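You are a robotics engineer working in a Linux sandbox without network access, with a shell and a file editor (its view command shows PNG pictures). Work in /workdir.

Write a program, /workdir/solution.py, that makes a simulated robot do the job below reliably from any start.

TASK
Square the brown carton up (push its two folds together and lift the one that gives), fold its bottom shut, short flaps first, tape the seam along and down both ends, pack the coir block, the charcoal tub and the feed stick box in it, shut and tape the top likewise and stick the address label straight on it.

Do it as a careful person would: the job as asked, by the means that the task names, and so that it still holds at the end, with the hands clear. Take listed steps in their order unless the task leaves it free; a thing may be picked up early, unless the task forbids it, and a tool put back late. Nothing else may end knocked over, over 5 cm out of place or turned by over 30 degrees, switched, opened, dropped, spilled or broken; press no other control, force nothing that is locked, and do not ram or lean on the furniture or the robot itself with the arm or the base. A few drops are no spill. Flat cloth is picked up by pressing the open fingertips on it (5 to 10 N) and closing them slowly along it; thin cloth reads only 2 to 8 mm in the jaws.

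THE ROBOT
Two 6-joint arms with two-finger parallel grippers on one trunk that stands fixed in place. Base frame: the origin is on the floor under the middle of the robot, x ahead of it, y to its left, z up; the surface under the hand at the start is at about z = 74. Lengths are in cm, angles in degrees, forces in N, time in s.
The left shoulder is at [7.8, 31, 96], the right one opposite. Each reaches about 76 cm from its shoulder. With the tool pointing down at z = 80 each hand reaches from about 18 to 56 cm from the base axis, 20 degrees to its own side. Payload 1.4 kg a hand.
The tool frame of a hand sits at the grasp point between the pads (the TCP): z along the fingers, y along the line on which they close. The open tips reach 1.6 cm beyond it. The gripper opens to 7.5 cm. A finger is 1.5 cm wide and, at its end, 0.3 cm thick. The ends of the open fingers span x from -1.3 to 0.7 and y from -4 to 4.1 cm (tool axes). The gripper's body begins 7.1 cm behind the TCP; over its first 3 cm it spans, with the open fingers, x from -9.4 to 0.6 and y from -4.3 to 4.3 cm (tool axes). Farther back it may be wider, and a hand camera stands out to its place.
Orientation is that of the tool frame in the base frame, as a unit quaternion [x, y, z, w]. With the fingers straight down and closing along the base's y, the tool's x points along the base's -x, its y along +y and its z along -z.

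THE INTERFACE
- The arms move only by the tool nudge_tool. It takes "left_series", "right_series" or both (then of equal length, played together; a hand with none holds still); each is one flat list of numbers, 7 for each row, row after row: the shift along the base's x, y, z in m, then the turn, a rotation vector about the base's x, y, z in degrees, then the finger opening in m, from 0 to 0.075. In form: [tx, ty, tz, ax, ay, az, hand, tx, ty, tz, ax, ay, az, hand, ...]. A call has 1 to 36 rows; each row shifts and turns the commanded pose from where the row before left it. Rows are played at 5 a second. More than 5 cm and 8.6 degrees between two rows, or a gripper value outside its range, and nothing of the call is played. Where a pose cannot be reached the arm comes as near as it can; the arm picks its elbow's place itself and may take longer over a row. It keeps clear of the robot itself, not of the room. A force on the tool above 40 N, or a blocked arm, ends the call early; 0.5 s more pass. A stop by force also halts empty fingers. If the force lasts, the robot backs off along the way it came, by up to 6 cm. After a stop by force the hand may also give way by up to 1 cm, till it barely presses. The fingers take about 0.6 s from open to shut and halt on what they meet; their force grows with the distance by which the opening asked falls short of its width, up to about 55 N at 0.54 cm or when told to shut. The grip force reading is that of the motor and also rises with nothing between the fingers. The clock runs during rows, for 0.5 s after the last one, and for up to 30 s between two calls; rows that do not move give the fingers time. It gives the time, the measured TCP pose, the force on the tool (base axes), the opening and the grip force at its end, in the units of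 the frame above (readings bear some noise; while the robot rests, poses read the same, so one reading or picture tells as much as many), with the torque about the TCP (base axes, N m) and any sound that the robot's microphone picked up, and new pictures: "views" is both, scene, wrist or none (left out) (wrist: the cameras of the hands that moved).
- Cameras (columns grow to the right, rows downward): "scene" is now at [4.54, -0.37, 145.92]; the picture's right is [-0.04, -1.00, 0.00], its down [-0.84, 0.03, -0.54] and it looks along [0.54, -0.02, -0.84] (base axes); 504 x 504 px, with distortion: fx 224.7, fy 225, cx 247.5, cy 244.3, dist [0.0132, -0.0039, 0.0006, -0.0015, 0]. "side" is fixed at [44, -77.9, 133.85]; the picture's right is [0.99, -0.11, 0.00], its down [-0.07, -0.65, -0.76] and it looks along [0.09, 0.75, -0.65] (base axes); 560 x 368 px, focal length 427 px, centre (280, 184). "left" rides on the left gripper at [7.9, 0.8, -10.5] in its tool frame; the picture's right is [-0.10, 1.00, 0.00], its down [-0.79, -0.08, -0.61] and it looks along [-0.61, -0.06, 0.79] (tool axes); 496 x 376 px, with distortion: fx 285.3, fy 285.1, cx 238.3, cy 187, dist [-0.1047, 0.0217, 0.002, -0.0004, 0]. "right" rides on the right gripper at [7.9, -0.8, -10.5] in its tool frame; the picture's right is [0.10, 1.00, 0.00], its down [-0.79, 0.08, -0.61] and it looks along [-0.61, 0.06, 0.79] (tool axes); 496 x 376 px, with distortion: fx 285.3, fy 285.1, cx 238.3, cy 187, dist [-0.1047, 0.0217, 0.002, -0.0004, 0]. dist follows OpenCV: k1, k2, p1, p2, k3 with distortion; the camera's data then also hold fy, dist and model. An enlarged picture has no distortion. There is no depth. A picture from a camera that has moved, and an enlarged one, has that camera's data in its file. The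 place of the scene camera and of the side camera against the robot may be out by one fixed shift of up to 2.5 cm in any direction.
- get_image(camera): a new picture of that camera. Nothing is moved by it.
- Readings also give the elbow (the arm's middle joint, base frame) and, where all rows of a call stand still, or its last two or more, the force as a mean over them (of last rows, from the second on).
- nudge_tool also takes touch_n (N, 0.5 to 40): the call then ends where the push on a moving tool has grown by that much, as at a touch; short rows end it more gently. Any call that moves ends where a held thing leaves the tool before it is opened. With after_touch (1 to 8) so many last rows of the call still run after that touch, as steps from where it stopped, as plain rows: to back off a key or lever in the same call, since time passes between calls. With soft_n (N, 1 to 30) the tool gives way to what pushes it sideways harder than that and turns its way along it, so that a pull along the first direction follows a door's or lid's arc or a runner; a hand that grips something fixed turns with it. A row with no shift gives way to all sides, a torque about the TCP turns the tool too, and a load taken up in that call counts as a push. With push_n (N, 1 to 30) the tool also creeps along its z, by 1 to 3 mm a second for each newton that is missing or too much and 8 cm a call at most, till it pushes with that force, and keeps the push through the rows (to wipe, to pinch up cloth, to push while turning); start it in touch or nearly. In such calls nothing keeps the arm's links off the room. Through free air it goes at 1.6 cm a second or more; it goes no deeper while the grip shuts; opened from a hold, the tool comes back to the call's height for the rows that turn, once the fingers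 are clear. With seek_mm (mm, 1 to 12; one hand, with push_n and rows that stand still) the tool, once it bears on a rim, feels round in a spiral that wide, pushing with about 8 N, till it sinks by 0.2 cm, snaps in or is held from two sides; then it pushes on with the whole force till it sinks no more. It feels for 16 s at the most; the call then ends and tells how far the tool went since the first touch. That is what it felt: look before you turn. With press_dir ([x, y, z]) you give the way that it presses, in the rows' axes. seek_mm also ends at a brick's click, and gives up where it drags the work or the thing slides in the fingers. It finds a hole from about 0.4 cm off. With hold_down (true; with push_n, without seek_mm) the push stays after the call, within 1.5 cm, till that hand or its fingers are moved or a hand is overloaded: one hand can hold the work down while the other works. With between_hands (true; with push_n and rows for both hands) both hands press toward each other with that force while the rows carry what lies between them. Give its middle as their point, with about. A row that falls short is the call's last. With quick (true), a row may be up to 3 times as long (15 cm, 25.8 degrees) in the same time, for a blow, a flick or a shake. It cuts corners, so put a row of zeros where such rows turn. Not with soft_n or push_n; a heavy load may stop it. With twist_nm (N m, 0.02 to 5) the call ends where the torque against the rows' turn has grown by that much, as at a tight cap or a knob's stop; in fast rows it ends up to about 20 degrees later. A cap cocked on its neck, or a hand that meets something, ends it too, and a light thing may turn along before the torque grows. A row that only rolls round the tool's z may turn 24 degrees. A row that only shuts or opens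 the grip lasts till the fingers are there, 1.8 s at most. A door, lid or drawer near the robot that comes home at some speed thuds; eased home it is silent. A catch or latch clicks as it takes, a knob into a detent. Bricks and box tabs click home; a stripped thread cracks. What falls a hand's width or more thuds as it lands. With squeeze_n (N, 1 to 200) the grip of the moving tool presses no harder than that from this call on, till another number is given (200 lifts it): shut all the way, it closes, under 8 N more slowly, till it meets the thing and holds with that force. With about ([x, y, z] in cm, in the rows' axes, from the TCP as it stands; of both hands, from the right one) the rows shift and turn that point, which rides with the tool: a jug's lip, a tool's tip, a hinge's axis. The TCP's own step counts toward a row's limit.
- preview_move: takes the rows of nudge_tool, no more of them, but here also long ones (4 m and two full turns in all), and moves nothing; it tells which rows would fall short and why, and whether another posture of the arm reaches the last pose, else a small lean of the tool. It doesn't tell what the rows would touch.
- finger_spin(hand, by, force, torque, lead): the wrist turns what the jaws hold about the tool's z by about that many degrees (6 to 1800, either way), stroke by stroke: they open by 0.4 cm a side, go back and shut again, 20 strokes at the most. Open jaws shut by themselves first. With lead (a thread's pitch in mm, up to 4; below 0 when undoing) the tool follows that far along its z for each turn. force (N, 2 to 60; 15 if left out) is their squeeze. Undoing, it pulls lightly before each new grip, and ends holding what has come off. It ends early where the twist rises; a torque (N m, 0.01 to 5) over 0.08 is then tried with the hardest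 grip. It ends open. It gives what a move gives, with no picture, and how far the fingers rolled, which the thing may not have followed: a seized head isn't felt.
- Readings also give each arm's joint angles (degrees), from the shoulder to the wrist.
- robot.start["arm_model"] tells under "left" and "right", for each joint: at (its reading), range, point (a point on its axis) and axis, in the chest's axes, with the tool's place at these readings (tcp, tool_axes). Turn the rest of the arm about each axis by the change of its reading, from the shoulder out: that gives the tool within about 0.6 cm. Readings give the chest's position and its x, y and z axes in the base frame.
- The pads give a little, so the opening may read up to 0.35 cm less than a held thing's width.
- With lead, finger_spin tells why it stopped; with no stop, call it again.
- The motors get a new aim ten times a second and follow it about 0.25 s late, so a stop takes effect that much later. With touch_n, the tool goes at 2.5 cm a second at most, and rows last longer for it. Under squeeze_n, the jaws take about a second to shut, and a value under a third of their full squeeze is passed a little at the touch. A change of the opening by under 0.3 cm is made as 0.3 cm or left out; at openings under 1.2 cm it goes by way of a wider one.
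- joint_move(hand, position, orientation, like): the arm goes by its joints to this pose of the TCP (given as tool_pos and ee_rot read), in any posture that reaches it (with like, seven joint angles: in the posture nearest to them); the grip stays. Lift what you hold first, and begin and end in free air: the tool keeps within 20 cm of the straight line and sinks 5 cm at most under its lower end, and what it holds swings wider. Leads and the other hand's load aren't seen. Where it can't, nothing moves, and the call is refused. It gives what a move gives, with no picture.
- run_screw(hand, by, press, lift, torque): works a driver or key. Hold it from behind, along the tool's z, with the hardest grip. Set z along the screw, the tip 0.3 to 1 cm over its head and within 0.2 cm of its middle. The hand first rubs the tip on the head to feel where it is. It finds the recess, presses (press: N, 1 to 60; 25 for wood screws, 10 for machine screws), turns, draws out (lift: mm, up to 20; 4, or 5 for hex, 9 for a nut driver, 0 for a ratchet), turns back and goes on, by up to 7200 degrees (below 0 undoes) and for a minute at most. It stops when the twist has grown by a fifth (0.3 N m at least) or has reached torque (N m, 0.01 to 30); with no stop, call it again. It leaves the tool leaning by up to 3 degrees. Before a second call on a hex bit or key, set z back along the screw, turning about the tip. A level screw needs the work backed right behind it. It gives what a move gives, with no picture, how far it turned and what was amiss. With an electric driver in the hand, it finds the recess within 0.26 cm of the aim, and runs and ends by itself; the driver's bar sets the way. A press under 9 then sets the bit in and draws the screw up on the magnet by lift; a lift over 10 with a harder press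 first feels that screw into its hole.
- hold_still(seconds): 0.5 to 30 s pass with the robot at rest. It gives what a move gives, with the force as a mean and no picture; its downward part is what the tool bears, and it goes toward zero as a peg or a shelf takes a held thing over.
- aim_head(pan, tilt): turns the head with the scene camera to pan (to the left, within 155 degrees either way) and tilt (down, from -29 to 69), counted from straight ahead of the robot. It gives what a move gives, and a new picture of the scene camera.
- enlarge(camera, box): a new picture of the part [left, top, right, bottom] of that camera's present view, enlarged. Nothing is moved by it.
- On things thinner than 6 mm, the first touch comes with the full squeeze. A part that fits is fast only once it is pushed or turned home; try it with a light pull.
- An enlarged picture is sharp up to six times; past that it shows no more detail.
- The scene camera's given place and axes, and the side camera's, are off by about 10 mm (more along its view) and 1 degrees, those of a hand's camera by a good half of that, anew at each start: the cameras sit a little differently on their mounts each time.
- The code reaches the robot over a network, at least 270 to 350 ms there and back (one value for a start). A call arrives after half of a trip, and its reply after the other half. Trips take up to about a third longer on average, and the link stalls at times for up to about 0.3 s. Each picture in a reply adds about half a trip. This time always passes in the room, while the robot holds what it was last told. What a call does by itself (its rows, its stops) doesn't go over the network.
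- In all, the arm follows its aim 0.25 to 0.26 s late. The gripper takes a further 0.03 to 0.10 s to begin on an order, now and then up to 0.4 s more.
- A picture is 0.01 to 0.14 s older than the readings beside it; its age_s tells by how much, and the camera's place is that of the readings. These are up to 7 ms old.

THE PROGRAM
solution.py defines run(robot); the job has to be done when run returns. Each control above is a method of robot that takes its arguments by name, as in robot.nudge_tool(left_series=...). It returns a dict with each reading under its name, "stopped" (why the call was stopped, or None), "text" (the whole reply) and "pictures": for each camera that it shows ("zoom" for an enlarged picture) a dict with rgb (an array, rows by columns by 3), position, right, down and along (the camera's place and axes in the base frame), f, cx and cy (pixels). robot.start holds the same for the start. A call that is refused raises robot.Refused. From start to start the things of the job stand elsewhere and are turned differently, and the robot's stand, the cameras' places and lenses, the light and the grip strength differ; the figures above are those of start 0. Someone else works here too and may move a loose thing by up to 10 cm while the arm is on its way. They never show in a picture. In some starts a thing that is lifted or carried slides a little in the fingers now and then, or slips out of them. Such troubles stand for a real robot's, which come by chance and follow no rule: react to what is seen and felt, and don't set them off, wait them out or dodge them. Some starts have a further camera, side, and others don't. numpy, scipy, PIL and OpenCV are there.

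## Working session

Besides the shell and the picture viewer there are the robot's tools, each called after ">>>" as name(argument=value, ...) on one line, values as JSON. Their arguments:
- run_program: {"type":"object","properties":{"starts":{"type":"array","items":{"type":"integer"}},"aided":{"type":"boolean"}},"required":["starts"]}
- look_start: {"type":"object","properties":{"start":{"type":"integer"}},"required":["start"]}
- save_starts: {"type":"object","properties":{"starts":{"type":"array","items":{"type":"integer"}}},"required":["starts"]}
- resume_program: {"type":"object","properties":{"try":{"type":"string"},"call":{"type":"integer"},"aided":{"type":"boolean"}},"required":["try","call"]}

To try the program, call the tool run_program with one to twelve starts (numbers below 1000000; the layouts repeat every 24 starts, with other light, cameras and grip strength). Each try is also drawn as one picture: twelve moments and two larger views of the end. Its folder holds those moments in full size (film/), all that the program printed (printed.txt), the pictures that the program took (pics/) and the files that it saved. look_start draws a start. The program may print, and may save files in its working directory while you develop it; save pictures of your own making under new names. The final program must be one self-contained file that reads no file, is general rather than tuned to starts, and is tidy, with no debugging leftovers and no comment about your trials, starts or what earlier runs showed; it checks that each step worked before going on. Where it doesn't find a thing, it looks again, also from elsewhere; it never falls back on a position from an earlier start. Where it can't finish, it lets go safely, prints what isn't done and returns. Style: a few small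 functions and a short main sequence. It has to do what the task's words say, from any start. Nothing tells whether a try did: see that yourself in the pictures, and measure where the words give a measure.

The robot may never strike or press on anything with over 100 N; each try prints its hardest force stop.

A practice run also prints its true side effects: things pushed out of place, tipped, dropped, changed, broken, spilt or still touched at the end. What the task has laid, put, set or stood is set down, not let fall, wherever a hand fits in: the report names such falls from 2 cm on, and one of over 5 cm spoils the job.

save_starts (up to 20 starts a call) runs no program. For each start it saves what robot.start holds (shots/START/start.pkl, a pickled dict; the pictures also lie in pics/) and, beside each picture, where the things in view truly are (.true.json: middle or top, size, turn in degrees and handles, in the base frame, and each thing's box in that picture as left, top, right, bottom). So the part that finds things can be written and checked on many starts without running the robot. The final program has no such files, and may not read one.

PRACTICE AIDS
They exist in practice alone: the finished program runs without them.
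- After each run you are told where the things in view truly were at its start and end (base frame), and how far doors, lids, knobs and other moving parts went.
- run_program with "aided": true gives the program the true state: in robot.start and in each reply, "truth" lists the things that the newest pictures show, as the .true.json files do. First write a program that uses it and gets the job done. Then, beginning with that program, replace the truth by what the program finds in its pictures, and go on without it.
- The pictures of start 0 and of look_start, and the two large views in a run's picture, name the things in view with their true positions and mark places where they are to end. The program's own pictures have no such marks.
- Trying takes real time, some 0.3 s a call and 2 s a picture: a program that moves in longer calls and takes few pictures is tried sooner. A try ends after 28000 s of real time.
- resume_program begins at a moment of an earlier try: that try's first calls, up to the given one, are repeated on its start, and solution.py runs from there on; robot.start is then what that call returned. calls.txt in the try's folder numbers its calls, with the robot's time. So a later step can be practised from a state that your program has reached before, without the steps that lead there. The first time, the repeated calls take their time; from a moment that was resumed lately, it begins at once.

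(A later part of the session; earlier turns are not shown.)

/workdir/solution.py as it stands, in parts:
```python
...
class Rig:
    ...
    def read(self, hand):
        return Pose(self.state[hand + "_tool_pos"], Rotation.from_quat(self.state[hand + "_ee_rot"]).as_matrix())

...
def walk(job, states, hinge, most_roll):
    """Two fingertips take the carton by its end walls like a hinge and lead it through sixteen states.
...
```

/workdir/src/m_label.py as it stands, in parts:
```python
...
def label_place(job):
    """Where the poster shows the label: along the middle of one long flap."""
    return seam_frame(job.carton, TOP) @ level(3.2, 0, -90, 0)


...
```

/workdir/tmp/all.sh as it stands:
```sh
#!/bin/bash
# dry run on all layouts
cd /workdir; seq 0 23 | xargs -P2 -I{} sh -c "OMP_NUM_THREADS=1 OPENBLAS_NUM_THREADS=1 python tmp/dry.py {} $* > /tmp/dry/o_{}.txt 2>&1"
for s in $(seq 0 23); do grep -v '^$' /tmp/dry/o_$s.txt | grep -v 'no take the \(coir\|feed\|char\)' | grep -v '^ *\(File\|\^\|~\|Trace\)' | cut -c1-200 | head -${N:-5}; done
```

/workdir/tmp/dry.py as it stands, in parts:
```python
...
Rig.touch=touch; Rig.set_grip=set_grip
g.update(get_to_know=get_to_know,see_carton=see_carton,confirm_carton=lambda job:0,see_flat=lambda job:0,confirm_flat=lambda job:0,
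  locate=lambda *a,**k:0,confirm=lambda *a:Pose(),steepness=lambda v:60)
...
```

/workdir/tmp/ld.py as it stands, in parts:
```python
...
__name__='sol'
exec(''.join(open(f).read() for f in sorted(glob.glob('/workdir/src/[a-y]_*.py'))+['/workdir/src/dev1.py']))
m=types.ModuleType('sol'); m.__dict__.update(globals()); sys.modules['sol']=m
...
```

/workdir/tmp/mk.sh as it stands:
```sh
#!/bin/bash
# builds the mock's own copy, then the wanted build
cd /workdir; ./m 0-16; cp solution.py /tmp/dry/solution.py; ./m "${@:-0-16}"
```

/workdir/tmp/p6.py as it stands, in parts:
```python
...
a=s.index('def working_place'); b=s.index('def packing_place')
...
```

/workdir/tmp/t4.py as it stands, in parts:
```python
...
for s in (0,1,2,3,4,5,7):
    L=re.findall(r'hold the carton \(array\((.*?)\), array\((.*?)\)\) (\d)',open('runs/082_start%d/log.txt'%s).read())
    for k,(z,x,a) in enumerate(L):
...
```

```bash
cd /workdir && sed -i 's/confirm_flat=lambda job:0/confirm_flat=lambda job:job.carton.pose/' tmp/dry.py && sed -i 's/level(3.2, 0, -90, 0)/level(2.8, -0.4, -90, 0)/' src/m_label.py && tmp/mk.sh 0-16 && (N=3 tmp/all.sh +noise > /tmp/all.out 2>&1 &) ; cat src/j_flaps.py; sed -n 1,113p src/d_cal.py
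```

```text
# ---------------------------------------------------------------- folding the flaps

def crease(job, flap, angles):
    """Pinches one flap and bends it to the first of these angles that the hand can follow it to."""
    rig, space, carton = job.rig, job.space, job.carton
    start, sprung = carton.flaps[flap], lambda angle: max(0, 0.52 * angle)
    alongs, skews = ((9.5, 8, 5, 0), range(-90, 91, 10)) if flap[0] in LONG else ((4, 2, 0, -2), range(-40, 41, 10))
    at = lambda angle: carton.changed(flaps={flap: angle})
    grip = lambda o, angle: flap_grip(at(angle), flap, 6, o[2] * np.sign(o[3]), *o[3:])
    itself, others = Boxes([carton.panels()[flap]]), job.around(carton, without=[flap])

    def rooms(o):
        for angle in np.linspace(o[1], start, 8):
            yield space.room(o[0], grip(o, angle), others, 0.3, touch=(grip(o, angle).pos, 2.5))
        yield itself.gaps(carried(grip(o, start), PALM)).min()
        yield itself.gaps(carried(drawn_back(grip(o, start), 4.5), hand_balls(SHUT))).min() + 1
        for angle, back in product((start, sprung(o[1])), (4.5, 2)):
            yield space.room(o[0], drawn_back(grip(o, angle), back), others, 3) + 0.5
    choice = space.best(product(SIDE, angles, alongs, skews, (1, -1)), rooms, "fold a flap",
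                        lambda o: (angles[0] - o[1]) / 20 + abs(o[3]) / 150, enough=1.5)
    hand, most = choice[:2]
    job.park(other_hand(hand))
    space.travel(hand, drawn_back(grip(choice, start), 4.5), width=3)
    confirm_carton(job)
    rig.move({hand: grip(choice, start)}, speed=1.5)
    job.pinch(hand)
    rig.move({hand: [grip(choice, angle) for angle in np.linspace(start, most, 9)[1:]]}, speed=1.2, rest=2)
    rig.move({hand: [grip(choice, angle) for angle in np.linspace(most, sprung(most), 4)[1:]]}, speed=1.2)
    rig.set_grip(hand, 2)
    rig.move({hand: drawn_back(grip(choice, sprung(most)), 4.5)}, speed=1.5)
    job.expect(at(sprung(most) - 1))
    see_carton(job)


def push_flaps(job, walls, end):
    """Both hands push two facing flaps in at once, so that the carton stays where it is."""
    rig, space, carton = job.rig, job.space, job.carton
    if walls == LONG:
        walls = sorted(LONG, key=lambda wall: -carton.wall(wall).axes[0, 2])
    aside, most, force = (0, 108, 0) if walls == SHORT else (1.3, 95, 9)
    spots = list(product((6, 5), (0, -3, 3))) if walls == SHORT else [(5.3, 0)]
    flaps = {hand: (wall, end) for hand, wall in zip(SIDE, walls)}
    at = lambda angle: carton.changed(flaps={flap: angle for flap in flaps.values()})
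    start, turns = min(carton.flaps[flap] for flap in flaps.values()), {}

    def tip(hand, angle, turn, gap=0):
        axes, (depth, across) = turn
        point = carton.flap(*flaps[hand], angle) @ vec(depth, 0, CARD + 0.25 + gap)
        return placed(point + carton.pose.axes @ vec(0, SIDE[hand] * aside, across), axes, TIP)
    for hand in ("right", "left"):
        fence = Pose(carton.middle(), carton.pose.axes) @ Pose(-Y * SIDE[hand] * 10), vec(30, 10, 15)
        keys = [(angle, job.around(at(angle), more=[fence])) for angle in np.linspace(most - 8, start - 15, 6)]
        rooms = lambda turn: (space.room(hand, tip(hand, angle, turn), boxes, SHUT,
                                         touch=(tip(hand, angle, turn) @ TIP, 4)) for angle, boxes in keys)
        turns[hand] = space.best(product(tool_turns(80, 10), spots), rooms, "push a flap in",
                                 lambda turn: 1 + turn[0][2, 2] + (abs(turn[1][1]) - turn[1][0]) / 8, 1.5, -0.2)
        spots = [turns[hand][1]]
    for hand in SIDE:
        space.travel(hand, tip(hand, start - 15, turns[hand], 0.4), width=SHUT)
    confirm_carton(job)
    push = lambda hand, angle: job.press(hand, tip(hand, angle, turns[hand]), carton.flap(*flaps[hand], angle).axes[:, 2]
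                                         * np.interp(angle, (start, most), (0, -force)))
    rig.move({hand: [push(hand, angle) for angle in np.linspace(start - 10, most, 15)] for hand in SIDE}, speed=0.8, rest=4)
    rig.move({hand: [tip(hand, angle, turns[hand]) for angle in np.linspace(most, 30, 6)] for hand in SIDE}, speed=1.5)
    job.expect(at(0.6 * most - 11))
    see_carton(job)


def overbend(job, flap):
    """Squeezes a short flap down against its own wall, so that it springs back to about level."""
    rig, space, carton = job.rig, job.space, job.carton
    up, out = carton.pose.axes[:, 0] * flap[1], carton.wall(flap[0]).axes[:, 2]
    across, depth, span, most = cross(up, out), 3.3, 5.3, 146

    def way(o):
        """Down with the outer fingertip well clear of the wall, then in until it is beside it."""
        _, tilt, lean, side, along = o
        axes = rot(across, lean) @ rot(out, tilt) @ tool_axes(-up, across * side)
        inner = TIP - Y * np.sign(axes[:, 1] @ out) * span / cos(lean) / 2
        passed = span * sin(lean) / cos(lean) - 1
        return [placed(carton.flap(*flap).pos + across * along - out * inward + up * height, axes, inner)
                for inward, height in (*zip(repeat(3.5), np.linspace(4.5, passed, 4)), (4.1, -1.6), (4.7, -depth))]
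    others = job.around(carton, without=[flap, flap[0]])
    choice = space.best(product(SIDE, range(-40, 41, 8), range(0, 26, 5), (1, -1), (-4, -2, 0, 2, 4)),
                        lambda o: (space.room(o[0], pose, others, span) for pose in way(o)[::-1]),
                        "overbend a short flap", lambda o: abs(o[1]) / 80 + o[2] / 30 + abs(o[4]) / 10, enough=1.5)
    hand, lean, poses = choice[0], choice[2], way(choice)
    job.park(other_hand(hand))
    space.travel(hand, poses[0], width=span / cos(lean))
    confirm_carton(job)
    if not rig.feel(hand, poses, 0.8, 18):
        raise Failed("the fingers did not get past the wall's edge")
    rig.set_grip(hand, ((depth * sin(180 - most) + CARD) / cos(180 - most) + CARD) / cos(lean), rest=4, squeeze_n=16)
    rig.wait(15)
    rig.set_grip(hand, span / cos(lean), squeeze_n=200)
    rig.move({hand: poses[::-1]}, speed=1.5)
    job.expect(carton.changed(flaps={flap: 90}))
    see_carton(job)


def fold_short_flaps(job, end):
    turn_to(job, 180 + 90 * end)
    flaps = [(wall, end) for wall in SHORT]
    least = lambda: min(job.carton.flaps[flap] for flap in flaps)
    for flap in flaps:
        if end == BOTTOM and job.carton.flaps[flap] < 12:
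            crease(job, flap, (55, 50, 45, 40))
    if least() < 38:
        shift_to(job, job.place, 3.5, 6)
        push_flaps(job, SHORT, end)
    for flap in flaps:
        if 38 <= job.carton.flaps[flap] < 78:
            overbend(job, flap)
    if least() < 78:
        raise Failed("a short flap stands too high")


def fold_long_flaps(job, end):
    turn_to(job, 180 + 90 * end)
    shift_to(job, job.place, 3.5, 10)
    flaps = [(wall, end) for wall in LONG]
    least = lambda: min(job.carton.flaps[flap] for flap in flaps)
    for flap in flaps:
        if job.carton.flaps[flap] < 22:
            crease(job, flap, (82, 78, 74, 70))
    if 22 <= least() < 38:
        push_flaps(job, LONG, end)
    if least() < 34:
        raise Failed("a long flap stands too high")
# ---------------------------------------------------------------- calibration on the flat carton

FLAT_MIDDLE = vec(0, -7.5, 1)
FLAT_EDGES = Edges([edge for s in (-1, 1) for edge in (
    ((12.7 * s, -24.5, 1.25), (12.7 * s, -5, 1.25), (s, 0, 0)),
    ((12.7 * s, -3, 0.3), (12.7 * s, 10, 0.3), (s, 0, 0)),
    ((6 * s, 10.7, 0.5), (11.5 * s, 10.7, 0.5), Y),
    ((6 * s, -25.7, 1.2), (11.5 * s, -25.7, 1.2), -Y),
    ((0.3 * s, 11.1, 0.6), (4 * s, 11.1, 0.6), Y),
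    ((0.3 * s, -26.1, 1.1), (4 * s, -26.1, 1.1), -Y))])
ARM_SPREAD = vec(1, 1.5, 1.5, 5, 3, 4, 2, 2, 1.5, 1, 1, 1, 0.5, 0.5, 0.5)
HEAD_SPREAD = vec(1.5, 1.5, 1.5, 1, 1, 1)


def looking_pose(hand, eye, target, fingers_side):
    """The tool pose that puts the hand's camera at eye, with the target just above the fingers."""
    down = tool_axes(target - eye, fingers_side)
    axes = np.column_stack([-down[:, 1], down[:, 0], down[:, 2]]) @ rot(X, -11)
    return Pose(eye, axes) @ hand_camera(hand).inverse()


def looking_poses(space, hand, middle, count):
    """Poses for looking at a point on the table that differ as much as can be in the wrist's joints."""
    arm, boxes, other, options = space.rig.arms[hand], space.boxes(), space.other(hand), []
    for back, aside, height, side in product((-24, -14, -4, 4), range(-22, 23, 11), (26, 33), range(0, 360, 30)):
        pose = looking_pose(hand, middle + vec(back, aside, height), middle, heading(side))
        q, margin = arm.joints(pose)
        if (margin > 8 and q[1] > -15 and q[2] < 135 and abs(q[4]) < 60 and (pose @ hand_camera(hand)).pos[0] > 21
                and space.room(hand, pose, boxes, OPEN, other) > 1.5 and boxes.gaps(space.balls(hand, pose)).min() > 7):
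            options.append((q, pose))
    if not options:
        return []
    weight = vec(1, 0.5, 0.5, 1, 1, 0.5)
    chosen = [min(options, key=lambda o: o[1].axes[2, 2] + abs(o[0][5]) / 300)]
    while len(chosen) < min(count, len(options)):
        chosen.append(max(options, key=lambda o: min(norm((o[0] - c[0]) * weight) for c in chosen)))
    ordered = chosen[:1]
    while len(ordered) < len(chosen):
        left = [c for c in chosen if not any(c is o for o in ordered)]
        ordered.append(min(left, key=lambda c: norm(c[0] - ordered[-1][0])))
    return [pose for _, pose in ordered]


class Survey:
    """Fits the errors of both arms and of the head to pictures of the flat carton."""

    def __init__(self, rig, carton):
        self.rig, self.matches = rig, []
        self.eye = rig.whole.nominal.pos
        self.start = vec(*carton.pos[:2], bearing(carton.axes[:, 0]))
        self.spread = np.concatenate([ARM_SPREAD, ARM_SPREAD, HEAD_SPREAD, (4, 4, 4)])
        self.values = np.zeros(len(self.spread))
        self.apply(self.values)

    def apply(self, values):
        for arm, errors in zip(self.rig.arms.values(), (values[:15], values[15:30])):
            arm.set_errors(errors)
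        self.rig.head = Pose(values[30:33]) @ Pose().turned(from_rotvec(values[33:36]), self.eye)
        self.carton = level(*(self.start + values[36:]))

    def misfit(self, values):
        self.apply(values)
        parts = [values / self.spread]
        for hand, arm in self.rig.arms.items():
            for q in self.anchors(hand):
                parts.append((arm.pose_at(q).pos - tool_pose(hand, q).pos) / 0.7)
        for match in self.matches:
            self.rig.locate(match.view)
            pixels = match.misfit(self.carton) / match.scale
            parts.append(0.25 * np.sign(pixels) * np.sqrt(np.log1p(pixels ** 2)))
        return np.concatenate(parts)

    @staticmethod
    def anchors(hand):
        """Postures with the hand straight down, where the readings place the fingertips well."""
        return [joints_for(hand, Pose((x, y * SIDE[hand], 80), DOWN))[0] for x, y in ((32, 32), (32, 8), (48, 20))]

    def solve(self):
        self.values = least_squares(self.misfit, self.values, x_scale=self.spread, max_nfev=12).x
        self.apply(self.values)

    def add(self, view, reach):
        """Takes a picture into the fit, if it shows enough of the carton's outline."""
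        edges, own = FLAT_EDGES, np.zeros(6)
        pose = lambda x: Pose(x[:3]) @ self.carton.turned(from_rotvec(x[3:]), view.camera.pos)
        shift = best_shift(view, edges, self.carton, reach)
        for window in (18, 10, 5, 3):
            match = Match(view, edges, pose(own), window, shift)
            own = least_squares(lambda x: np.r_[match.misfit(pose(x)), x[:3] / 2, x[3:] / 4], own,
                                loss="cauchy", f_scale=window / 6).x
            shift = (0, 0)
        if (abs(match.misfit(pose(own))) < 1).sum() < 70:
            return False
        self.matches.append(match)
        for match.scale in (20.0, 1.5):
            self.solve()
        return True


def find_mount(arm, views):
    """Where the hand's camera sits on its mount, from the fingertips in its pictures."""
    tips, view = fingertips([v.rgb for v in views]), copy.copy(views[0])

    def misfit(shift):
        view.camera = view.nominal + shift
        return (view.pixels([(0.6, -3.9, 1.6), (0.6, 3.9, 1.6)]) - tips).ravel()
    fit = least_squares(misfit, np.zeros(3))
    if abs(fit.fun).max() < 4 and norm(fit.x) < 3:
        arm.mount = fit.x
```

```bash
cd /workdir && grep -H "Trouble" runs/08[2-8]_start*/log.txt | sed 's/runs\///; s/\/log.txt//' | cut -c1-150 | awk '{k=$0; sub(/^[^:]*:/,"",k); s=$0; sub(/:.*/,"",s); c[s" "k]++} END{for(i in c) print i, "x"c[i]}' | sort; grep -H "left the tool" runs/08[2-8]_start*/log.txt | grep '!!' | cut -c1-130
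```

```text
082_start0 Trouble: a move was stopped in row 5 (right hand): the held thing left the tool. x1
082_start0 Trouble: a move was stopped in row 6 (right hand): the held thing left the tool. x1
082_start0 Trouble: the feed stick box is not to be seen. x5
082_start0 Trouble: the tape gun did not get over the last edge. x1
082_start3 Trouble: a move was stopped in row 10 (right hand): the held thing left the tool. x1
082_start3 Trouble: found no way to move the tape gun. x5
082_start4 Trouble: the carton does not stand the right way up. x1
082_start4 Trouble: the coir block was not under the hand. x1
082_start5 Trouble: found no way to fold a flap. x1
082_start5 Trouble: the tape gun did not get over the last edge. x2
082_start5 Trouble: the tape has a gap. x1
082_start6 Trouble: a move was stopped in row 18 (right hand): the force on the tool passed its limit at 42 N (the readings are from after the stop). x1
082_start6 Trouble: a short flap stands too high. x2
082_start6 Trouble: the carton is not to be made out. x3
082_start6 Trouble: the left hand felt nothing where it should have. x3
082_start7 Trouble: the address label was not under the hand. x6
082_start7 Trouble: the coir block was not under the hand. x1
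084_start10 Trouble: a move was stopped in row 8 (left hand): the force on the tool passed its limit at 40 N (the readings are from after the stop). x1
084_start10 Trouble: found no way to hold the carton. x5
084_start11 Trouble: the charcoal tub was not under the hand. x1
084_start12 Trouble: the feed stick box was not under the hand. x2
084_start13 Trouble: the feed stick box was not under the hand. x1
084_start14 Trouble: the hand met something on its way to the tape gun. x3
084_start14 Trouble: the tape gun did not get over the last edge. x1
084_start14 Trouble: the tape gun was not under the hand. x3
084_start14 Trouble: the tape has a gap. x1
084_start15 Trouble: a move was stopped in row 5 (left hand): the held thing left the tool. x1
084_start15 Trouble: a move was stopped in row 7 (right hand): the held thing left the tool. x1
084_start15 Trouble: the tape does not hold the flaps. x1
084_start15 Trouble: the tape has a gap. x1
084_start16 Trouble: found no way to push a flap in. x1
084_start16 Trouble: the right hand did not get hold of the flap. x5
084_start17 Trouble: the hand met something on its way to the tape gun. x5
084_start17 Trouble: the tape gun did not get over the last edge. x3
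084_start18 Trouble: a move was stopped in row 8 (right hand): the held thing left the tool. x1
084_start6 Trouble: a move was stopped in row 18 (right hand): the force on the tool passed its limit at 44 N (the readings are from after the stop). x1
084_start6 Trouble: a move was stopped in row 5 (right hand): the held thing left the tool. x2
084_start6 Trouble: the right hand did not get where it was sent. x1
084_start6 Trouble: the tape gun did not get over the last edge. x3
084_start8 Trouble: the left hand found no hold on the carton. x5
084_start8 Trouble: the tape has a gap. x1
084_start9 Trouble: the hand met something on its way to the tape gun. x2
086_start24 Trouble: the tape gun was not under the hand. x6
086_start25 Trouble: the tape gun was not under the hand. x6
086_start26 Trouble: the tape gun was not under the hand. x6
086_start27 Trouble: the tape gun was not under the hand. x6
086_start28 Trouble: a move was stopped in row 5 (right hand): the held thing left the tool. x1
086_start28 Trouble: the tape gun was not under the hand. x10
086_start29 Trouble: the tape gun was not under the hand. x6
086_start31 Trouble: the coir block was not under the hand. x2
086_start43 Trouble: the tape gun was not under the hand. x6
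086_start44 Trouble: the tape gun was not under the hand. x6
086_start45 Trouble: the tape gun was not under the hand. x6
086_start46 Trouble: a move was stopped in row 9 (right hand): the force on the tool passed its limit at 44 N (the readings are from after the stop). x1
086_start46 Trouble: the carton does not stand the right way up. x1
086_start46 Trouble: the feed stick box did not go down into the carton. x5
086_start47 Trouble: the tape gun was not under the hand. x6
088_start67 Trouble: a move was stopped in row 1 (right hand): the held thing left the tool. x1
088_start68 Trouble: the hand missed the coir block. x1
088_start69 Trouble: a move was stopped in row 4 (left hand): the force on the tool passed its limit at 40 N (the readings are from after the stop). x1
088_start69 Trouble: found no way to square the carton. x4
088_start69 Trouble: the carton did not stay square. x1
088_start72 Trouble: the charcoal tub was not under the hand. x6
088_start78 Trouble: the charcoal tub was not under the hand. x1
runs/082_start0/log.txt:  !! #137 overbend:1748 set_. ['stopped in row 2 (left hand): the held thing left the tool; the commanded 
runs/082_start0/log.txt:  !! #147 overbend:1748 set_. ['stopped in row 1 (right hand): the held thing left the tool; the commanded
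runs/082_start0/log.txt:  !! #359 pick_up:1139 move. ['stopped in row 5 (right hand): the held thing left the tool; the commanded 
runs/082_start0/log.txt:  !! #420 pack:2190 trav. ['stopped in row 6 (right hand): the held thing left the tool; the commanded pos
runs/082_start1/log.txt:  !! #135 overbend:1748 set_. ['stopped in row 1 (left hand): the held thing left the tool; the commanded 
runs/082_start1/log.txt:  !! #145 overbend:1748 set_. ['stopped in row 1 (right hand): the held thing left the tool; the commanded
runs/082_start1/log.txt:  !! #357 overbend:1748 set_. ['stopped in row 2 (left hand): the held thing left the tool; the commanded 
runs/082_start2/log.txt:  !! #149 overbend:1748 set_. ['stopped in row 1 (left hand): the held thing left the tool; the commanded 
runs/082_start2/log.txt:  !! #399 overbend:1748 set_. ['stopped in row 1 (left hand): the held thing left the tool; the commanded 
runs/082_start3/log.txt:  !! #451 tape_seam:2012 trav. ['stopped in row 10 (right hand): the held thing left the tool; the command
runs/082_start4/log.txt:  !! #144 overbend:1748 set_. ['stopped in row 2 (right hand): the held thing left the tool; the commanded
runs/082_start4/log.txt:  !! #438 overbend:1748 set_. ['stopped in row 2 (left hand): the held thing left the tool; the commanded 
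runs/082_start5/log.txt:  !! #151 overbend:1748 set_. ['stopped in row 1 (left hand): the held thing left the tool; the commanded 
runs/082_start5/log.txt:  !! #161 overbend:1748 set_. ['stopped in row 2 (right hand): the held thing left the tool; the commanded
runs/082_start5/log.txt:  !! #404 overbend:1748 set_. ['stopped in row 2 (left hand): the held thing left the tool; the commanded 
runs/082_start6/log.txt:  !! #185 overbend:1748 set_. ['stopped in row 2 (left hand): the held thing left the tool; the commanded 
runs/082_start7/log.txt:  !! #149 overbend:1748 set_. ['stopped in row 2 (right hand): the held thing left the tool; the commanded
runs/082_start7/log.txt:  !! #159 overbend:1748 set_. ['stopped in row 2 (right hand): the held thing left the tool; the commanded
runs/082_start7/log.txt:  !! #409 overbend:1748 set_. ['stopped in row 2 (left hand): the held thing left the tool; the commanded 
runs/084_start10/log.txt:  !! #161 overbend:1764 set_. ['stopped in row 2 (right hand): the held thing left the tool; the commande
runs/084_start10/log.txt:  !! #380 overbend:1764 set_. ['stopped in row 2 (left hand): the held thing left the tool; the commanded
runs/084_start11/log.txt:  !! #146 overbend:1764 set_. ['stopped in row 1 (left hand): the held thing left the tool; the commanded
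runs/084_start11/log.txt:  !! #156 overbend:1764 set_. ['stopped in row 2 (right hand): the held thing left the tool; the commande
runs/084_start11/log.txt:  !! #395 overbend:1764 set_. ['stopped in row 2 (left hand): the held thing left the tool; the commanded
runs/084_start12/log.txt:  !! #147 overbend:1764 set_. ['stopped in row 2 (right hand): the held thing left the tool; the commande
runs/084_start13/log.txt:  !! #156 overbend:1764 set_. ['stopped in row 1 (right hand): the held thing left the tool; the commande
runs/084_start14/log.txt:  !! #150 overbend:1764 set_. ['stopped in row 1 (left hand): the held thing left the tool; the commanded
runs/084_start14/log.txt:  !! #451 overbend:1764 set_. ['stopped in row 2 (left hand): the held thing left the tool; the commanded
runs/084_start15/log.txt:  !! #48 leave_gun:1832 trav. ['stopped in row 7 (right hand): the held thing left the tool; the commande
runs/084_start15/log.txt:  !! #164 overbend:1764 set_. ['stopped in row 2 (left hand): the held thing left the tool; the commanded
runs/084_start15/log.txt:  !! #174 overbend:1764 set_. ['stopped in row 1 (right hand): the held thing left the tool; the commande
runs/084_start15/log.txt:  !! #312 pick_up:1153 _mv2. ['stopped in row 5 (left hand): the held thing left the tool; the commanded 
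runs/084_start15/log.txt:  !! #445 overbend:1764 set_. ['stopped in row 2 (left hand): the held thing left the tool; the commanded
runs/084_start17/log.txt:  !! #189 overbend:1764 set_. ['stopped in row 2 (left hand): the held thing left the tool; the commanded
runs/084_start17/log.txt:  !! #199 overbend:1764 set_. ['stopped in row 2 (right hand): the held thing left the tool; the commande
runs/084_start18/log.txt:  !! #153 overbend:1764 set_. ['stopped in row 1 (left hand): the held thing left the tool; the commanded
runs/084_start18/log.txt:  !! #163 overbend:1764 set_. ['stopped in row 2 (right hand): the held thing left the tool; the commande
runs/084_start18/log.txt:  !! #391 overbend:1764 set_. ['stopped in row 2 (left hand): the held thing left the tool; the commanded
runs/084_start18/log.txt:  !! #456 tape_seam:2039 trav. ['stopped in row 8 (right hand): the held thing left the tool; the command
runs/084_start6/log.txt:  !! #371 pick_up:1153 _mv2. ['stopped in row 5 (right hand): the held thing left the tool; the commanded 
runs/084_start6/log.txt:  !! #387 pick_up:1153 _mv2. ['stopped in row 5 (right hand): the held thing left the tool; the commanded 
runs/084_start8/log.txt:  !! #146 overbend:1764 set_. ['stopped in row 1 (left hand): the held thing left the tool; the commanded 
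runs/084_start8/log.txt:  !! #156 overbend:1764 set_. ['stopped in row 1 (right hand): the held thing left the tool; the commanded
runs/084_start9/log.txt:  !! #153 overbend:1764 set_. ['stopped in row 2 (left hand): the held thing left the tool; the commanded 
runs/084_start9/log.txt:  !! #163 overbend:1764 set_. ['stopped in row 2 (right hand): the held thing left the tool; the commanded
runs/084_start9/log.txt:  !! #396 overbend:1764 set_. ['stopped in row 1 (left hand): the held thing left the tool; the commanded 
runs/086_start28/log.txt:  !! #193 overbend:1780 set_. ['stopped in row 2 (right hand): the held thing left the tool; the commande
runs/086_start28/log.txt:  !! #347 pick_up:1156 _mv2. ['stopped in row 5 (right hand): the held thing left the tool; the commanded
runs/086_start28/log.txt:  !! #455 overbend:1780 set_. ['stopped in row 1 (left hand): the held thing left the tool; the commanded
runs/086_start31/log.txt:  !! #163 overbend:1780 set_. ['stopped in row 2 (left hand): the held thing left the tool; the commanded
runs/086_start31/log.txt:  !! #173 overbend:1780 set_. ['stopped in row 1 (right hand): the held thing left the tool; the commande
runs/086_start31/log.txt:  !! #469 overbend:1780 set_. ['stopped in row 2 (left hand): the held thing left the tool; the commanded
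runs/086_start46/log.txt:  !! #155 overbend:1780 set_. ['stopped in row 1 (left hand): the held thing left the tool; the commanded
runs/086_start46/log.txt:  !! #165 overbend:1780 set_. ['stopped in row 2 (right hand): the held thing left the tool; the commande
runs/088_start67/log.txt:  !! #58 leave_gun:1862 trav. ['stopped in row 1 (right hand): the held thing left the tool; the commande
runs/088_start67/log.txt:  !! #173 overbend:1793 set_. ['stopped in row 2 (left hand): the held thing left the tool; the commanded
runs/088_start67/log.txt:  !! #183 overbend:1793 set_. ['stopped in row 2 (right hand): the held thing left the tool; the commande
runs/088_start67/log.txt:  !! #413 overbend:1793 set_. ['stopped in row 2 (left hand): the held thing left the tool; the commanded
runs/088_start68/log.txt:  !! #163 overbend:1793 set_. ['stopped in row 2 (left hand): the held thing left the tool; the commanded
runs/088_start68/log.txt:  !! #174 overbend:1793 set_. ['stopped in row 1 (right hand): the held thing left the tool; the commande
runs/088_start68/log.txt:  !! #461 overbend:1793 set_. ['stopped in row 2 (left hand): the held thing left the tool; the commanded
runs/088_start70/log.txt:  !! #155 overbend:1793 set_. ['stopped in row 1 (left hand): the held thing left the tool; the commanded
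runs/088_start70/log.txt:  !! #165 overbend:1793 set_. ['stopped in row 2 (right hand): the held thing left the tool; the commande
runs/088_start70/log.txt:  !! #394 overbend:1793 set_. ['stopped in row 2 (left hand): the held thing left the tool; the commanded
runs/088_start71/log.txt:  !! #459 overbend:1793 set_. ['stopped in row 2 (left hand): the held thing left the tool; the commanded
runs/088_start72/log.txt:  !! #155 overbend:1793 set_. ['stopped in row 1 (right hand): the held thing left the tool; the commande
runs/088_start73/log.txt:  !! #407 overbend:1793 set_. ['stopped in row 1 (left hand): the held thing left the tool; the commanded
runs/088_start74/log.txt:  !! #158 overbend:1793 set_. ['stopped in row 1 (left hand): the held thing left the tool; the commanded
runs/088_start74/log.txt:  !! #168 overbend:1793 set_. ['stopped in row 2 (right hand): the held thing left the tool; the commande
runs/088_start74/log.txt:  !! #424 overbend:1793 set_. ['stopped in row 2 (left hand): the held thing left the tool; the commanded
runs/088_start75/log.txt:  !! #177 overbend:1793 set_. ['stopped in row 2 (right hand): the held thing left the tool; the commande
runs/088_start75/log.txt:  !! #451 overbend:1793 set_. ['stopped in row 2 (left hand): the held thing left the tool; the commanded
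runs/088_start76/log.txt:  !! #142 overbend:1793 set_. ['stopped in row 2 (left hand): the held thing left the tool; the commanded
runs/088_start76/log.txt:  !! #152 overbend:1793 set_. ['stopped in row 2 (right hand): the held thing left the tool; the commande
runs/088_start76/log.txt:  !! #391 overbend:1793 set_. ['stopped in row 3 (left hand): the held thing left the tool; the commanded
runs/088_start77/log.txt:  !! #158 overbend:1793 set_. ['stopped in row 2 (left hand): the held thing left the tool; the commanded
runs/088_start77/log.txt:  !! #168 overbend:1793 set_. ['stopped in row 1 (right hand): the held thing left the tool; the commande
runs/088_start77/log.txt:  !! #408 overbend:1793 set_. ['stopped in row 2 (left hand): the held thing left the tool; the commanded
runs/088_start78/log.txt:  !! #148 overbend:1793 set_. ['stopped in row 2 (left hand): the held thing left the tool; the commanded
runs/088_start78/log.txt:  !! #159 overbend:1793 set_. ['stopped in row 2 (right hand): the held thing left the tool; the commande
runs/088_start78/log.txt:  !! #415 overbend:1793 set_. ['stopped in row 2 (left hand): the held thing left the tool; the commanded
```

```bash
cd /workdir && cat > tmp/final.py <<'EOF'
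"""builds the final solution.py and lints it"""
import glob,re,ast,collections
s=''.join(open(f).read().strip('\n')+'\n\n\n' for f in sorted(glob.glob('/workdir/src/[a-y]_*.py'))).rstrip('\n')+'\n'
s=re.sub(r'\n{4,}','\n\n\n',s)
open('/workdir/solution.py','w').write(s)
t=ast.parse(s); use=collections.Counter()
for n in ast.walk(t):
    if isinstance(n,ast.Name) and isinstance(n.ctx,ast.Load): use[n.id]+=1
    if isinstance(n,ast.Attribute) and isinstance(n.ctx,ast.Load): use[n.attr]+=1
for n in ast.walk(t):
    names=[]
    if isinstance(n,(ast.FunctionDef,ast.ClassDef)): names=[n.name]
    if isinstance(n,(ast.Import,ast.ImportFrom)): names=[a.asname or a.name for a in n.names]
    if isinstance(n,ast.Name) and isinstance(n.ctx,ast.Store): names=[n.id]
    if isinstance(n,ast.Attribute) and isinstance(n.ctx,ast.Store): names=[n.attr]
    for k in names:
        if not use[k] and not k.startswith('_') and k not in('run','attempt'): print('unused',k,n.lineno)
for f in ast.walk(t):
    if isinstance(f,ast.FunctionDef):
        loads={n.id for n in ast.walk(f) if isinstance(n,ast.Name) and isinstance(n.ctx,ast.Load)}
        st={n.id for n in ast.walk(f) if isinstance(n,ast.Name) and isinstance(n.ctx,ast.Store)}|{a.arg for a in f.args.args}
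        u=[k for k in st-loads if k not in('_','self','attempt')]
        if u: print('local unused',f.name,u)
        if f.end_lineno-f.lineno>34: print('long',f.name,f.end_lineno-f.lineno)
print(len(s.split('\n')),'lines; longest',max(map(len,s.split('\n'))),'; over 125:',sum(len(l)>125 for l in s.split('\n')))
EOF
python tmp/final.py; sleep 420; cat /tmp/all.out | grep -v "DRY: load"
```

```text
local unused on_strip ['angle']
long stand_up 36
2484 lines; longest 142 ; over 125: 16
```

```bash
sleep 120; cat /tmp/all.out | grep -v "DRY: load"; pgrep -f dry.py | wc -l
```

```text
 0 step 16 ok troubles 0 real 35
 1 step 16 ok troubles 0 real 29
 2 step 16 ok troubles 0 real 40
 3 step 16 ok troubles 0 real 37
 4 step 16 ok troubles 0 real 44
 5 step 16 ok troubles 0 real 36
 6 step 16 ok troubles 0 real 39
 7 step 16 ok troubles 0 real 49
 8 step 16 ok troubles 0 real 43
 9 step 16 ok troubles 0 real 35
10 step 16 ok troubles 0 real 53
11 step 16 ok troubles 0 real 46
12 step 16 ok troubles 0 real 29
13 step 16 ok troubles 0 real 34
14 step 16 ok troubles 0 real 34
15 step 16 ok troubles 0 real 33
16 step 16 ok troubles 0 real 50
17 step 16 ok troubles 0 real 37
18 step 16 ok troubles 0 real 38
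19 step 16 ok troubles 0 real 48
20 step 16 ok troubles 0 real 48
21 step 16 ok troubles 0 real 57
22 step 16 ok troubles 0 real 42
23 step 16 ok troubles 0 real 45
0
```

```bash
cd /workdir && python tmp/final.py && cp -r src old/src_089 && tail -5 solution.py && grep -c "open(" solution.py; grep -n "open(" solution.py | head
```

```text
local unused on_strip ['angle']
long stand_up 36
2484 lines; longest 142 ; over 125: 16
        if not attempt(job, step, *arguments):
            give_up(job)
            print("Not done: %s." % "; ".join(what for what, *_ in STEPS[number:]))
            return
    print("The parcel is packed, taped and labelled.")
2
1501:def ease_open(job):
1552:        ease_open(job)
```

>>> run_program(starts=[79,80,81,82,83,84,85,86,87,88,89,90])

```text
start 79: the program ran to its end; ended at 1957 s after 600 calls; force stops 0; side effects: none; picture: runs/089_start79/film.png
truly, at the start (base frame, cm): brown carton middle [44.2, -25.8, 74.2], turned -53.0 degrees; coir block middle [39.1, -5.4, 75.8], turned 2.0 degrees; brown carton inside top [40.6, -28.5, 81.8], turned -53.0 degrees; charcoal tub middle [40.9, 2.3, 76.8], turned 78.0 degrees; feed stick box middle [50.8, -1.6, 75.5], turned 88.0 degrees; address label middle [62.2, -5.1, 81.5], turned -84.0 degrees; brown carton left bottom flap middle [35.3, -28.1, 74.8], turned to 0.0 degrees (shut 90.0, open 0.0); brown carton front bottom flap middle [37.1, -31.1, 74.2], turned to 0.0 degrees (shut 90.0, open 0.0); brown carton left wall middle [42.1, -23.0, 74.8], turned to 2.0 degrees (shut 90.0, open 0.0); brown carton left top flap middle [48.8, -17.8, 74.8], turned to 0.0 degrees (shut 90.0, open 0.0); brown carton front top flap middle [51.3, -20.4, 74.2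], turned to 0.0 degrees (shut 90.0, open 0.0); brown carton back bottom flap middle [46.2, -43.1, 75.1], turned to 0.0 degrees (shut 90.0, open 0.0); brown carton back wall middle [53.2, -37.7, 75.1], turned to 178.0 degrees (shut 90.0, open 0.0); brown carton back top flap middle [60.3, -32.3, 75.1], turned to 0.0 degrees (shut 90.0, open 0.0); label feeder middle [64.8, -4.8, 77.7], turned -84.0 degrees
truly, at the end (base frame, cm): brown carton middle [50.3, -20.9, 79.2], turned -58.0 degrees; coir block middle [48.5, -23.8, 76.4], turned -60.0 degrees; brown carton inside top [43.8, -25.0, 74.8], turned -58.0 degrees; charcoal tub middle [42.4, -24.8, 77.1], turned 80.0 degrees; feed stick box middle [45.8, -31.0, 76.2], turned 120.0 degrees; address label middle [45.6, -23.7, 84.5], turned -148.0 degrees; brown carton back wall middle [37.3, -29.1, 79.2], turned to 90.2 degrees (shut 90.0, open 0.0); brown carton back top flap middle [40.5, -27.1, 84.3], turned to 90.2 degrees (shut 90.0, open 0.0); green tape gun middle [50.1, -61.4, 76.9], turned -2.0 degrees; brown carton right top flap middle [47.7, -31.2, 83.9], turned to 90.0 degrees (shut 90.0, open 0.0); brown carton right wall middle [49.7, -34.5, 79.2], turned to 89.8 degrees (shut 90.0, open 0.0); brown carton back bottom flap middle [40.5, -27.1, 74.2], turned to 90.0 degrees (shut 90.0, open 0.0)
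truly, parts that move: brown carton left bottom flap turns from 90 (shut) to 0 (open) degrees: 0 at the start, -0.7 to 148.4 on the way, 89.7 at the end; brown carton front bottom flap turns from 90 (shut) to 0 (open) degrees: 0 at the start, -2 to 90.3 on the way, 90 at the end; brown carton left wall turns from 90 (shut) to 0 (open) degrees: 2 at the start, 2 to 135 on the way, 89.8 at the end; brown carton left top flap turns from 90 (shut) to 0 (open) degrees: 0 at the start, 0 to 148.1 on the way, 90 at the end; brown carton front top flap turns from 90 (shut) to 0 (open) degrees: 0 at the start, -1.5 to 90.3 on the way, 90.3 at the end; brown carton back bottom flap turns from 90 (shut) to 0 (open) degrees: 0 at the start, -18.8 to 90.3 on the way, 90 at the end; brown carton back wall turns from 90 (shut) to 0 (open) degrees: 178 at the start, 45 to 178 on the way, 90.2 at the end; brown carton back top flap turns from 90 (shut) to 0 (open) degrees: 0 at the start, -2 to 90.3 on the way, 90.2 at the end
Trouble: a move was stopped in row 5 (left hand): the held thing left the tool.
The parcel is packed, taped and labelled.

start 80: the program ran to its end; ended at 1927 s after 579 calls; force stops 0; side effects: none; picture: runs/089_start80/film.png
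truly, at the start (base frame, cm): coir block middle [37.4, 1.9, 75.8], turned -6.0 degrees; brown carton inside top [36.6, -23.5, 81.8], turned -69.0 degrees; charcoal tub middle [50.0, -3.5, 76.8], turned -12.0 degrees; feed stick box middle [49.1, 7.5, 75.5], turned 154.0 degrees; address label middle [63.6, 3.3, 81.5], turned -84.0 degrees; brown carton left bottom flap middle [31.6, -21.6, 74.8], turned to 0.0 degrees (shut 90.0, open 0.0); brown carton front bottom flap middle [32.5, -25.1, 74.2], turned to 0.0 degrees (shut 90.0, open 0.0); brown carton left wall middle [39.5, -18.6, 74.8], turned to 2.0 degrees (shut 90.0, open 0.0); brown carton back bottom flap middle [37.8, -39.0, 75.1], turned to 0.0 degrees (shut 90.0, open 0.0); brown carton back wall middle [46.1, -35.9, 75.1], turned to 178.0 degrees (shut 90.0, open 0.0); brown carton left top flap middle [47.4, -15.5, 74.8], turned to 0.0 degrees (shut 90.0, open 0.0); brown carton front top flap middle [49.1, -18.7, 74.2], turned to 0.0 degrees (shut 90.0, open 0.0); brown carton back top flap middle [54.4, -32.7, 75.1], turned to 0.0 degrees (shut 90.0, open 0.0); green tape gun middle [48.8, -59.1, 76.9], turned 10.0 degrees
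truly, at the end (base frame, cm): brown carton middle [50.0, -20.7, 79.2], turned -59.0 degrees; coir block middle [48.1, -23.1, 76.5], turned -58.0 degrees; brown carton inside top [43.4, -24.7, 74.8], turned -59.0 degrees; charcoal tub middle [41.9, -24.6, 77.1], turned 143.0 degrees; feed stick box middle [45.5, -30.8, 76.2], turned 120.0 degrees; address label middle [45.8, -23.0, 84.5], turned -148.0 degrees; brown carton back wall middle [36.8, -28.6, 79.2], turned to 90.2 degrees (shut 90.0, open 0.0); green tape gun middle [48.5, -59.2, 76.9], turned 21.0 degrees; brown carton back top flap middle [40.1, -26.7, 84.3], turned to 90.2 degrees (shut 90.0, open 0.0); brown carton right top flap middle [47.2, -31.0, 83.9], turned to 90.0 degrees (shut 90.0, open 0.0); brown carton right wall middle [49.2, -34.3, 79.2], turned to 89.8 degrees (shut 90.0, open 0.0); brown carton back bottom flap middle [40.1, -26.7, 74.2], turned to 90.0 degrees (shut 90.0, open 0.0); brown carton front top flap middle [46.7, -22.7, 84.3], turned to 90.3 degrees (shut 90.0, open 0.0); brown carton left top flap middle [39.7, -18.3, 83.9], turned to 90.0 degrees (shut 90.0, open 0.0)
truly, parts that move: brown carton left bottom flap turns from 90 (shut) to 0 (open) degrees: 0 at the start, 0 to 146.5 on the way, 89.7 at the end; brown carton front bottom flap turns from 90 (shut) to 0 (open) degrees: 0 at the start, -6.2 to 90.3 on the way, 90 at the end; brown carton left wall turns from 90 (shut) to 0 (open) degrees: 2 at the start, 2 to 135 on the way, 89.8 at the end; brown carton back bottom flap turns from 90 (shut) to 0 (open) degrees: 0 at the start, -18.2 to 90.4 on the way, 90 at the end; brown carton back wall turns from 90 (shut) to 0 (open) degrees: 178 at the start, 45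 to 178 on the way, 90.2 at the end; brown carton left top flap turns from 90 (shut) to 0 (open) degrees: 0 at the start, 0 to 148.8 on the way, 90 at the end; brown carton front top flap turns from 90 (shut) to 0 (open) degrees: 0 at the start, -5.3 to 90.3 on the way, 90.3 at the end; brown carton back top flap turns from 90 (shut) to 0 (open) degrees: 0 at the start, -1.5 to 90.3 on the way, 90.2 at the end
Trouble: a move was stopped in row 7 (right hand): the held thing left the tool.
The parcel is packed, taped and labelled.

start 81: the program ran to its end; ended at 1922 s after 591 calls; force stops 0; side effects: none; picture: runs/089_start81/film.png
truly, at the start (base frame, cm): brown carton middle [33.5, -18.1, 74.2], turned -67.0 degrees; coir block middle [27.6, 2.9, 75.8], turned -126.0 degrees; brown carton inside top [29.4, -19.8, 81.8], turned -67.0 degrees; charcoal tub middle [38.4, 6.5, 76.8], turned -103.0 degrees; feed stick box middle [39.4, 15.5, 75.5], turned -171.0 degrees; address label middle [50.4, 8.6, 81.5], turned -93.0 degrees; brown carton front bottom flap middle [25.3, -21.6, 74.2], turned to 0.0 degrees (shut 90.0, open 0.0); brown carton left bottom flap middle [24.3, -18.2, 74.8], turned to 0.0 degrees (shut 90.0, open 0.0); brown carton left wall middle [32.1, -14.9, 74.8], turned to 2.0 degrees (shut 90.0, open 0.0); brown carton back bottom flap middle [31.3, -35.4, 75.1], turned to 0.0 degrees (shut 90.0, open 0.0); brown carton back wall middle [39.4, -31.8, 75.1], turned to 178.0 degrees (shut 90.0, open 0.0); brown carton front top flap middle [41.6, -14.6, 74.2], turned to 0.0 degrees (shut 90.0, open 0.0); brown carton left top flap middle [39.9, -11.5, 74.8], turned to 0.0 degrees (shut 90.0, open 0.0);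 brown carton back top flap middle [47.6, -28.3, 75.1], turned to 0.0 degrees (shut 90.0, open 0.0); green tape gun middle [40.9, -51.7, 76.9], turned -11.0 degrees
truly, at the end (base frame, cm): brown carton middle [49.6, -16.3, 79.2], turned -58.0 degrees; coir block middle [46.8, -17.4, 76.5], turned 121.0 degrees; brown carton inside top [43.0, -20.4, 74.8], turned -58.0 degrees; charcoal tub middle [41.5, -20.3, 77.3], turned 56.0 degrees; feed stick box middle [45.0, -26.6, 76.2], turned 122.0 degrees; address label middle [45.2, -19.2, 84.5], turned -149.0 degrees; green tape gun middle [40.5, -51.7, 76.9], turned -10.0 degrees; brown carton back wall middle [36.9, -25.0, 79.2], turned to 92.5 degrees (shut 90.0, open 0.0); brown carton back top flap middle [40.1, -23.0, 84.3], turned to 90.2 degrees (shut 90.0, open 0.0); brown carton right top flap middle [47.0, -27.0, 83.9], turned to 90.0 degrees (shut 90.0, open 0.0); brown carton right wall middle [49.1, -30.1, 79.2], turned to 87.5 degrees (shut 90.0, open 0.0)
truly, parts that move: brown carton front bottom flap turns from 90 (shut) to 0 (open) degrees: 0 at the start, -1.5 to 90.4 on the way, 90 at the end; brown carton left bottom flap turns from 90 (shut) to 0 (open) degrees: 0 at the start, -0.8 to 144.2 on the way, 89.7 at the end; brown carton left wall turns from 90 (shut) to 0 (open) degrees: 2 at the start, 2 to 135 on the way, 87.5 at the end; brown carton back bottom flap turns from 90 (shut) to 0 (open) degrees: 0 at the start, -18.2 to 90.4 on the way, 90 at the end; brown carton back wall turns from 90 (shut) to 0 (open) degrees: 178 at the start, 45 to 178 on the way, 92.5 at the end; brown carton front top flap turns from 90 (shut) to 0 (open) degrees: 0 at the start, -1.4 to 90.3 on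 the way, 90.3 at the end; brown carton left top flap turns from 90 (shut) to 0 (open) degrees: 0 at the start, 0 to 147.5 on the way, 90 at the end; brown carton back top flap turns from 90 (shut) to 0 (open) degrees: 0 at the start, -1.2 to 90.3 on the way, 90.2 at the end
Trouble: the coir block was not under the hand.
The parcel is packed, taped and labelled.

start 82: the program ran to its end; ended at 477 s after 169 calls; force stops 4, the hardest at 46 N; side effects: none; picture: runs/089_start82/film.png
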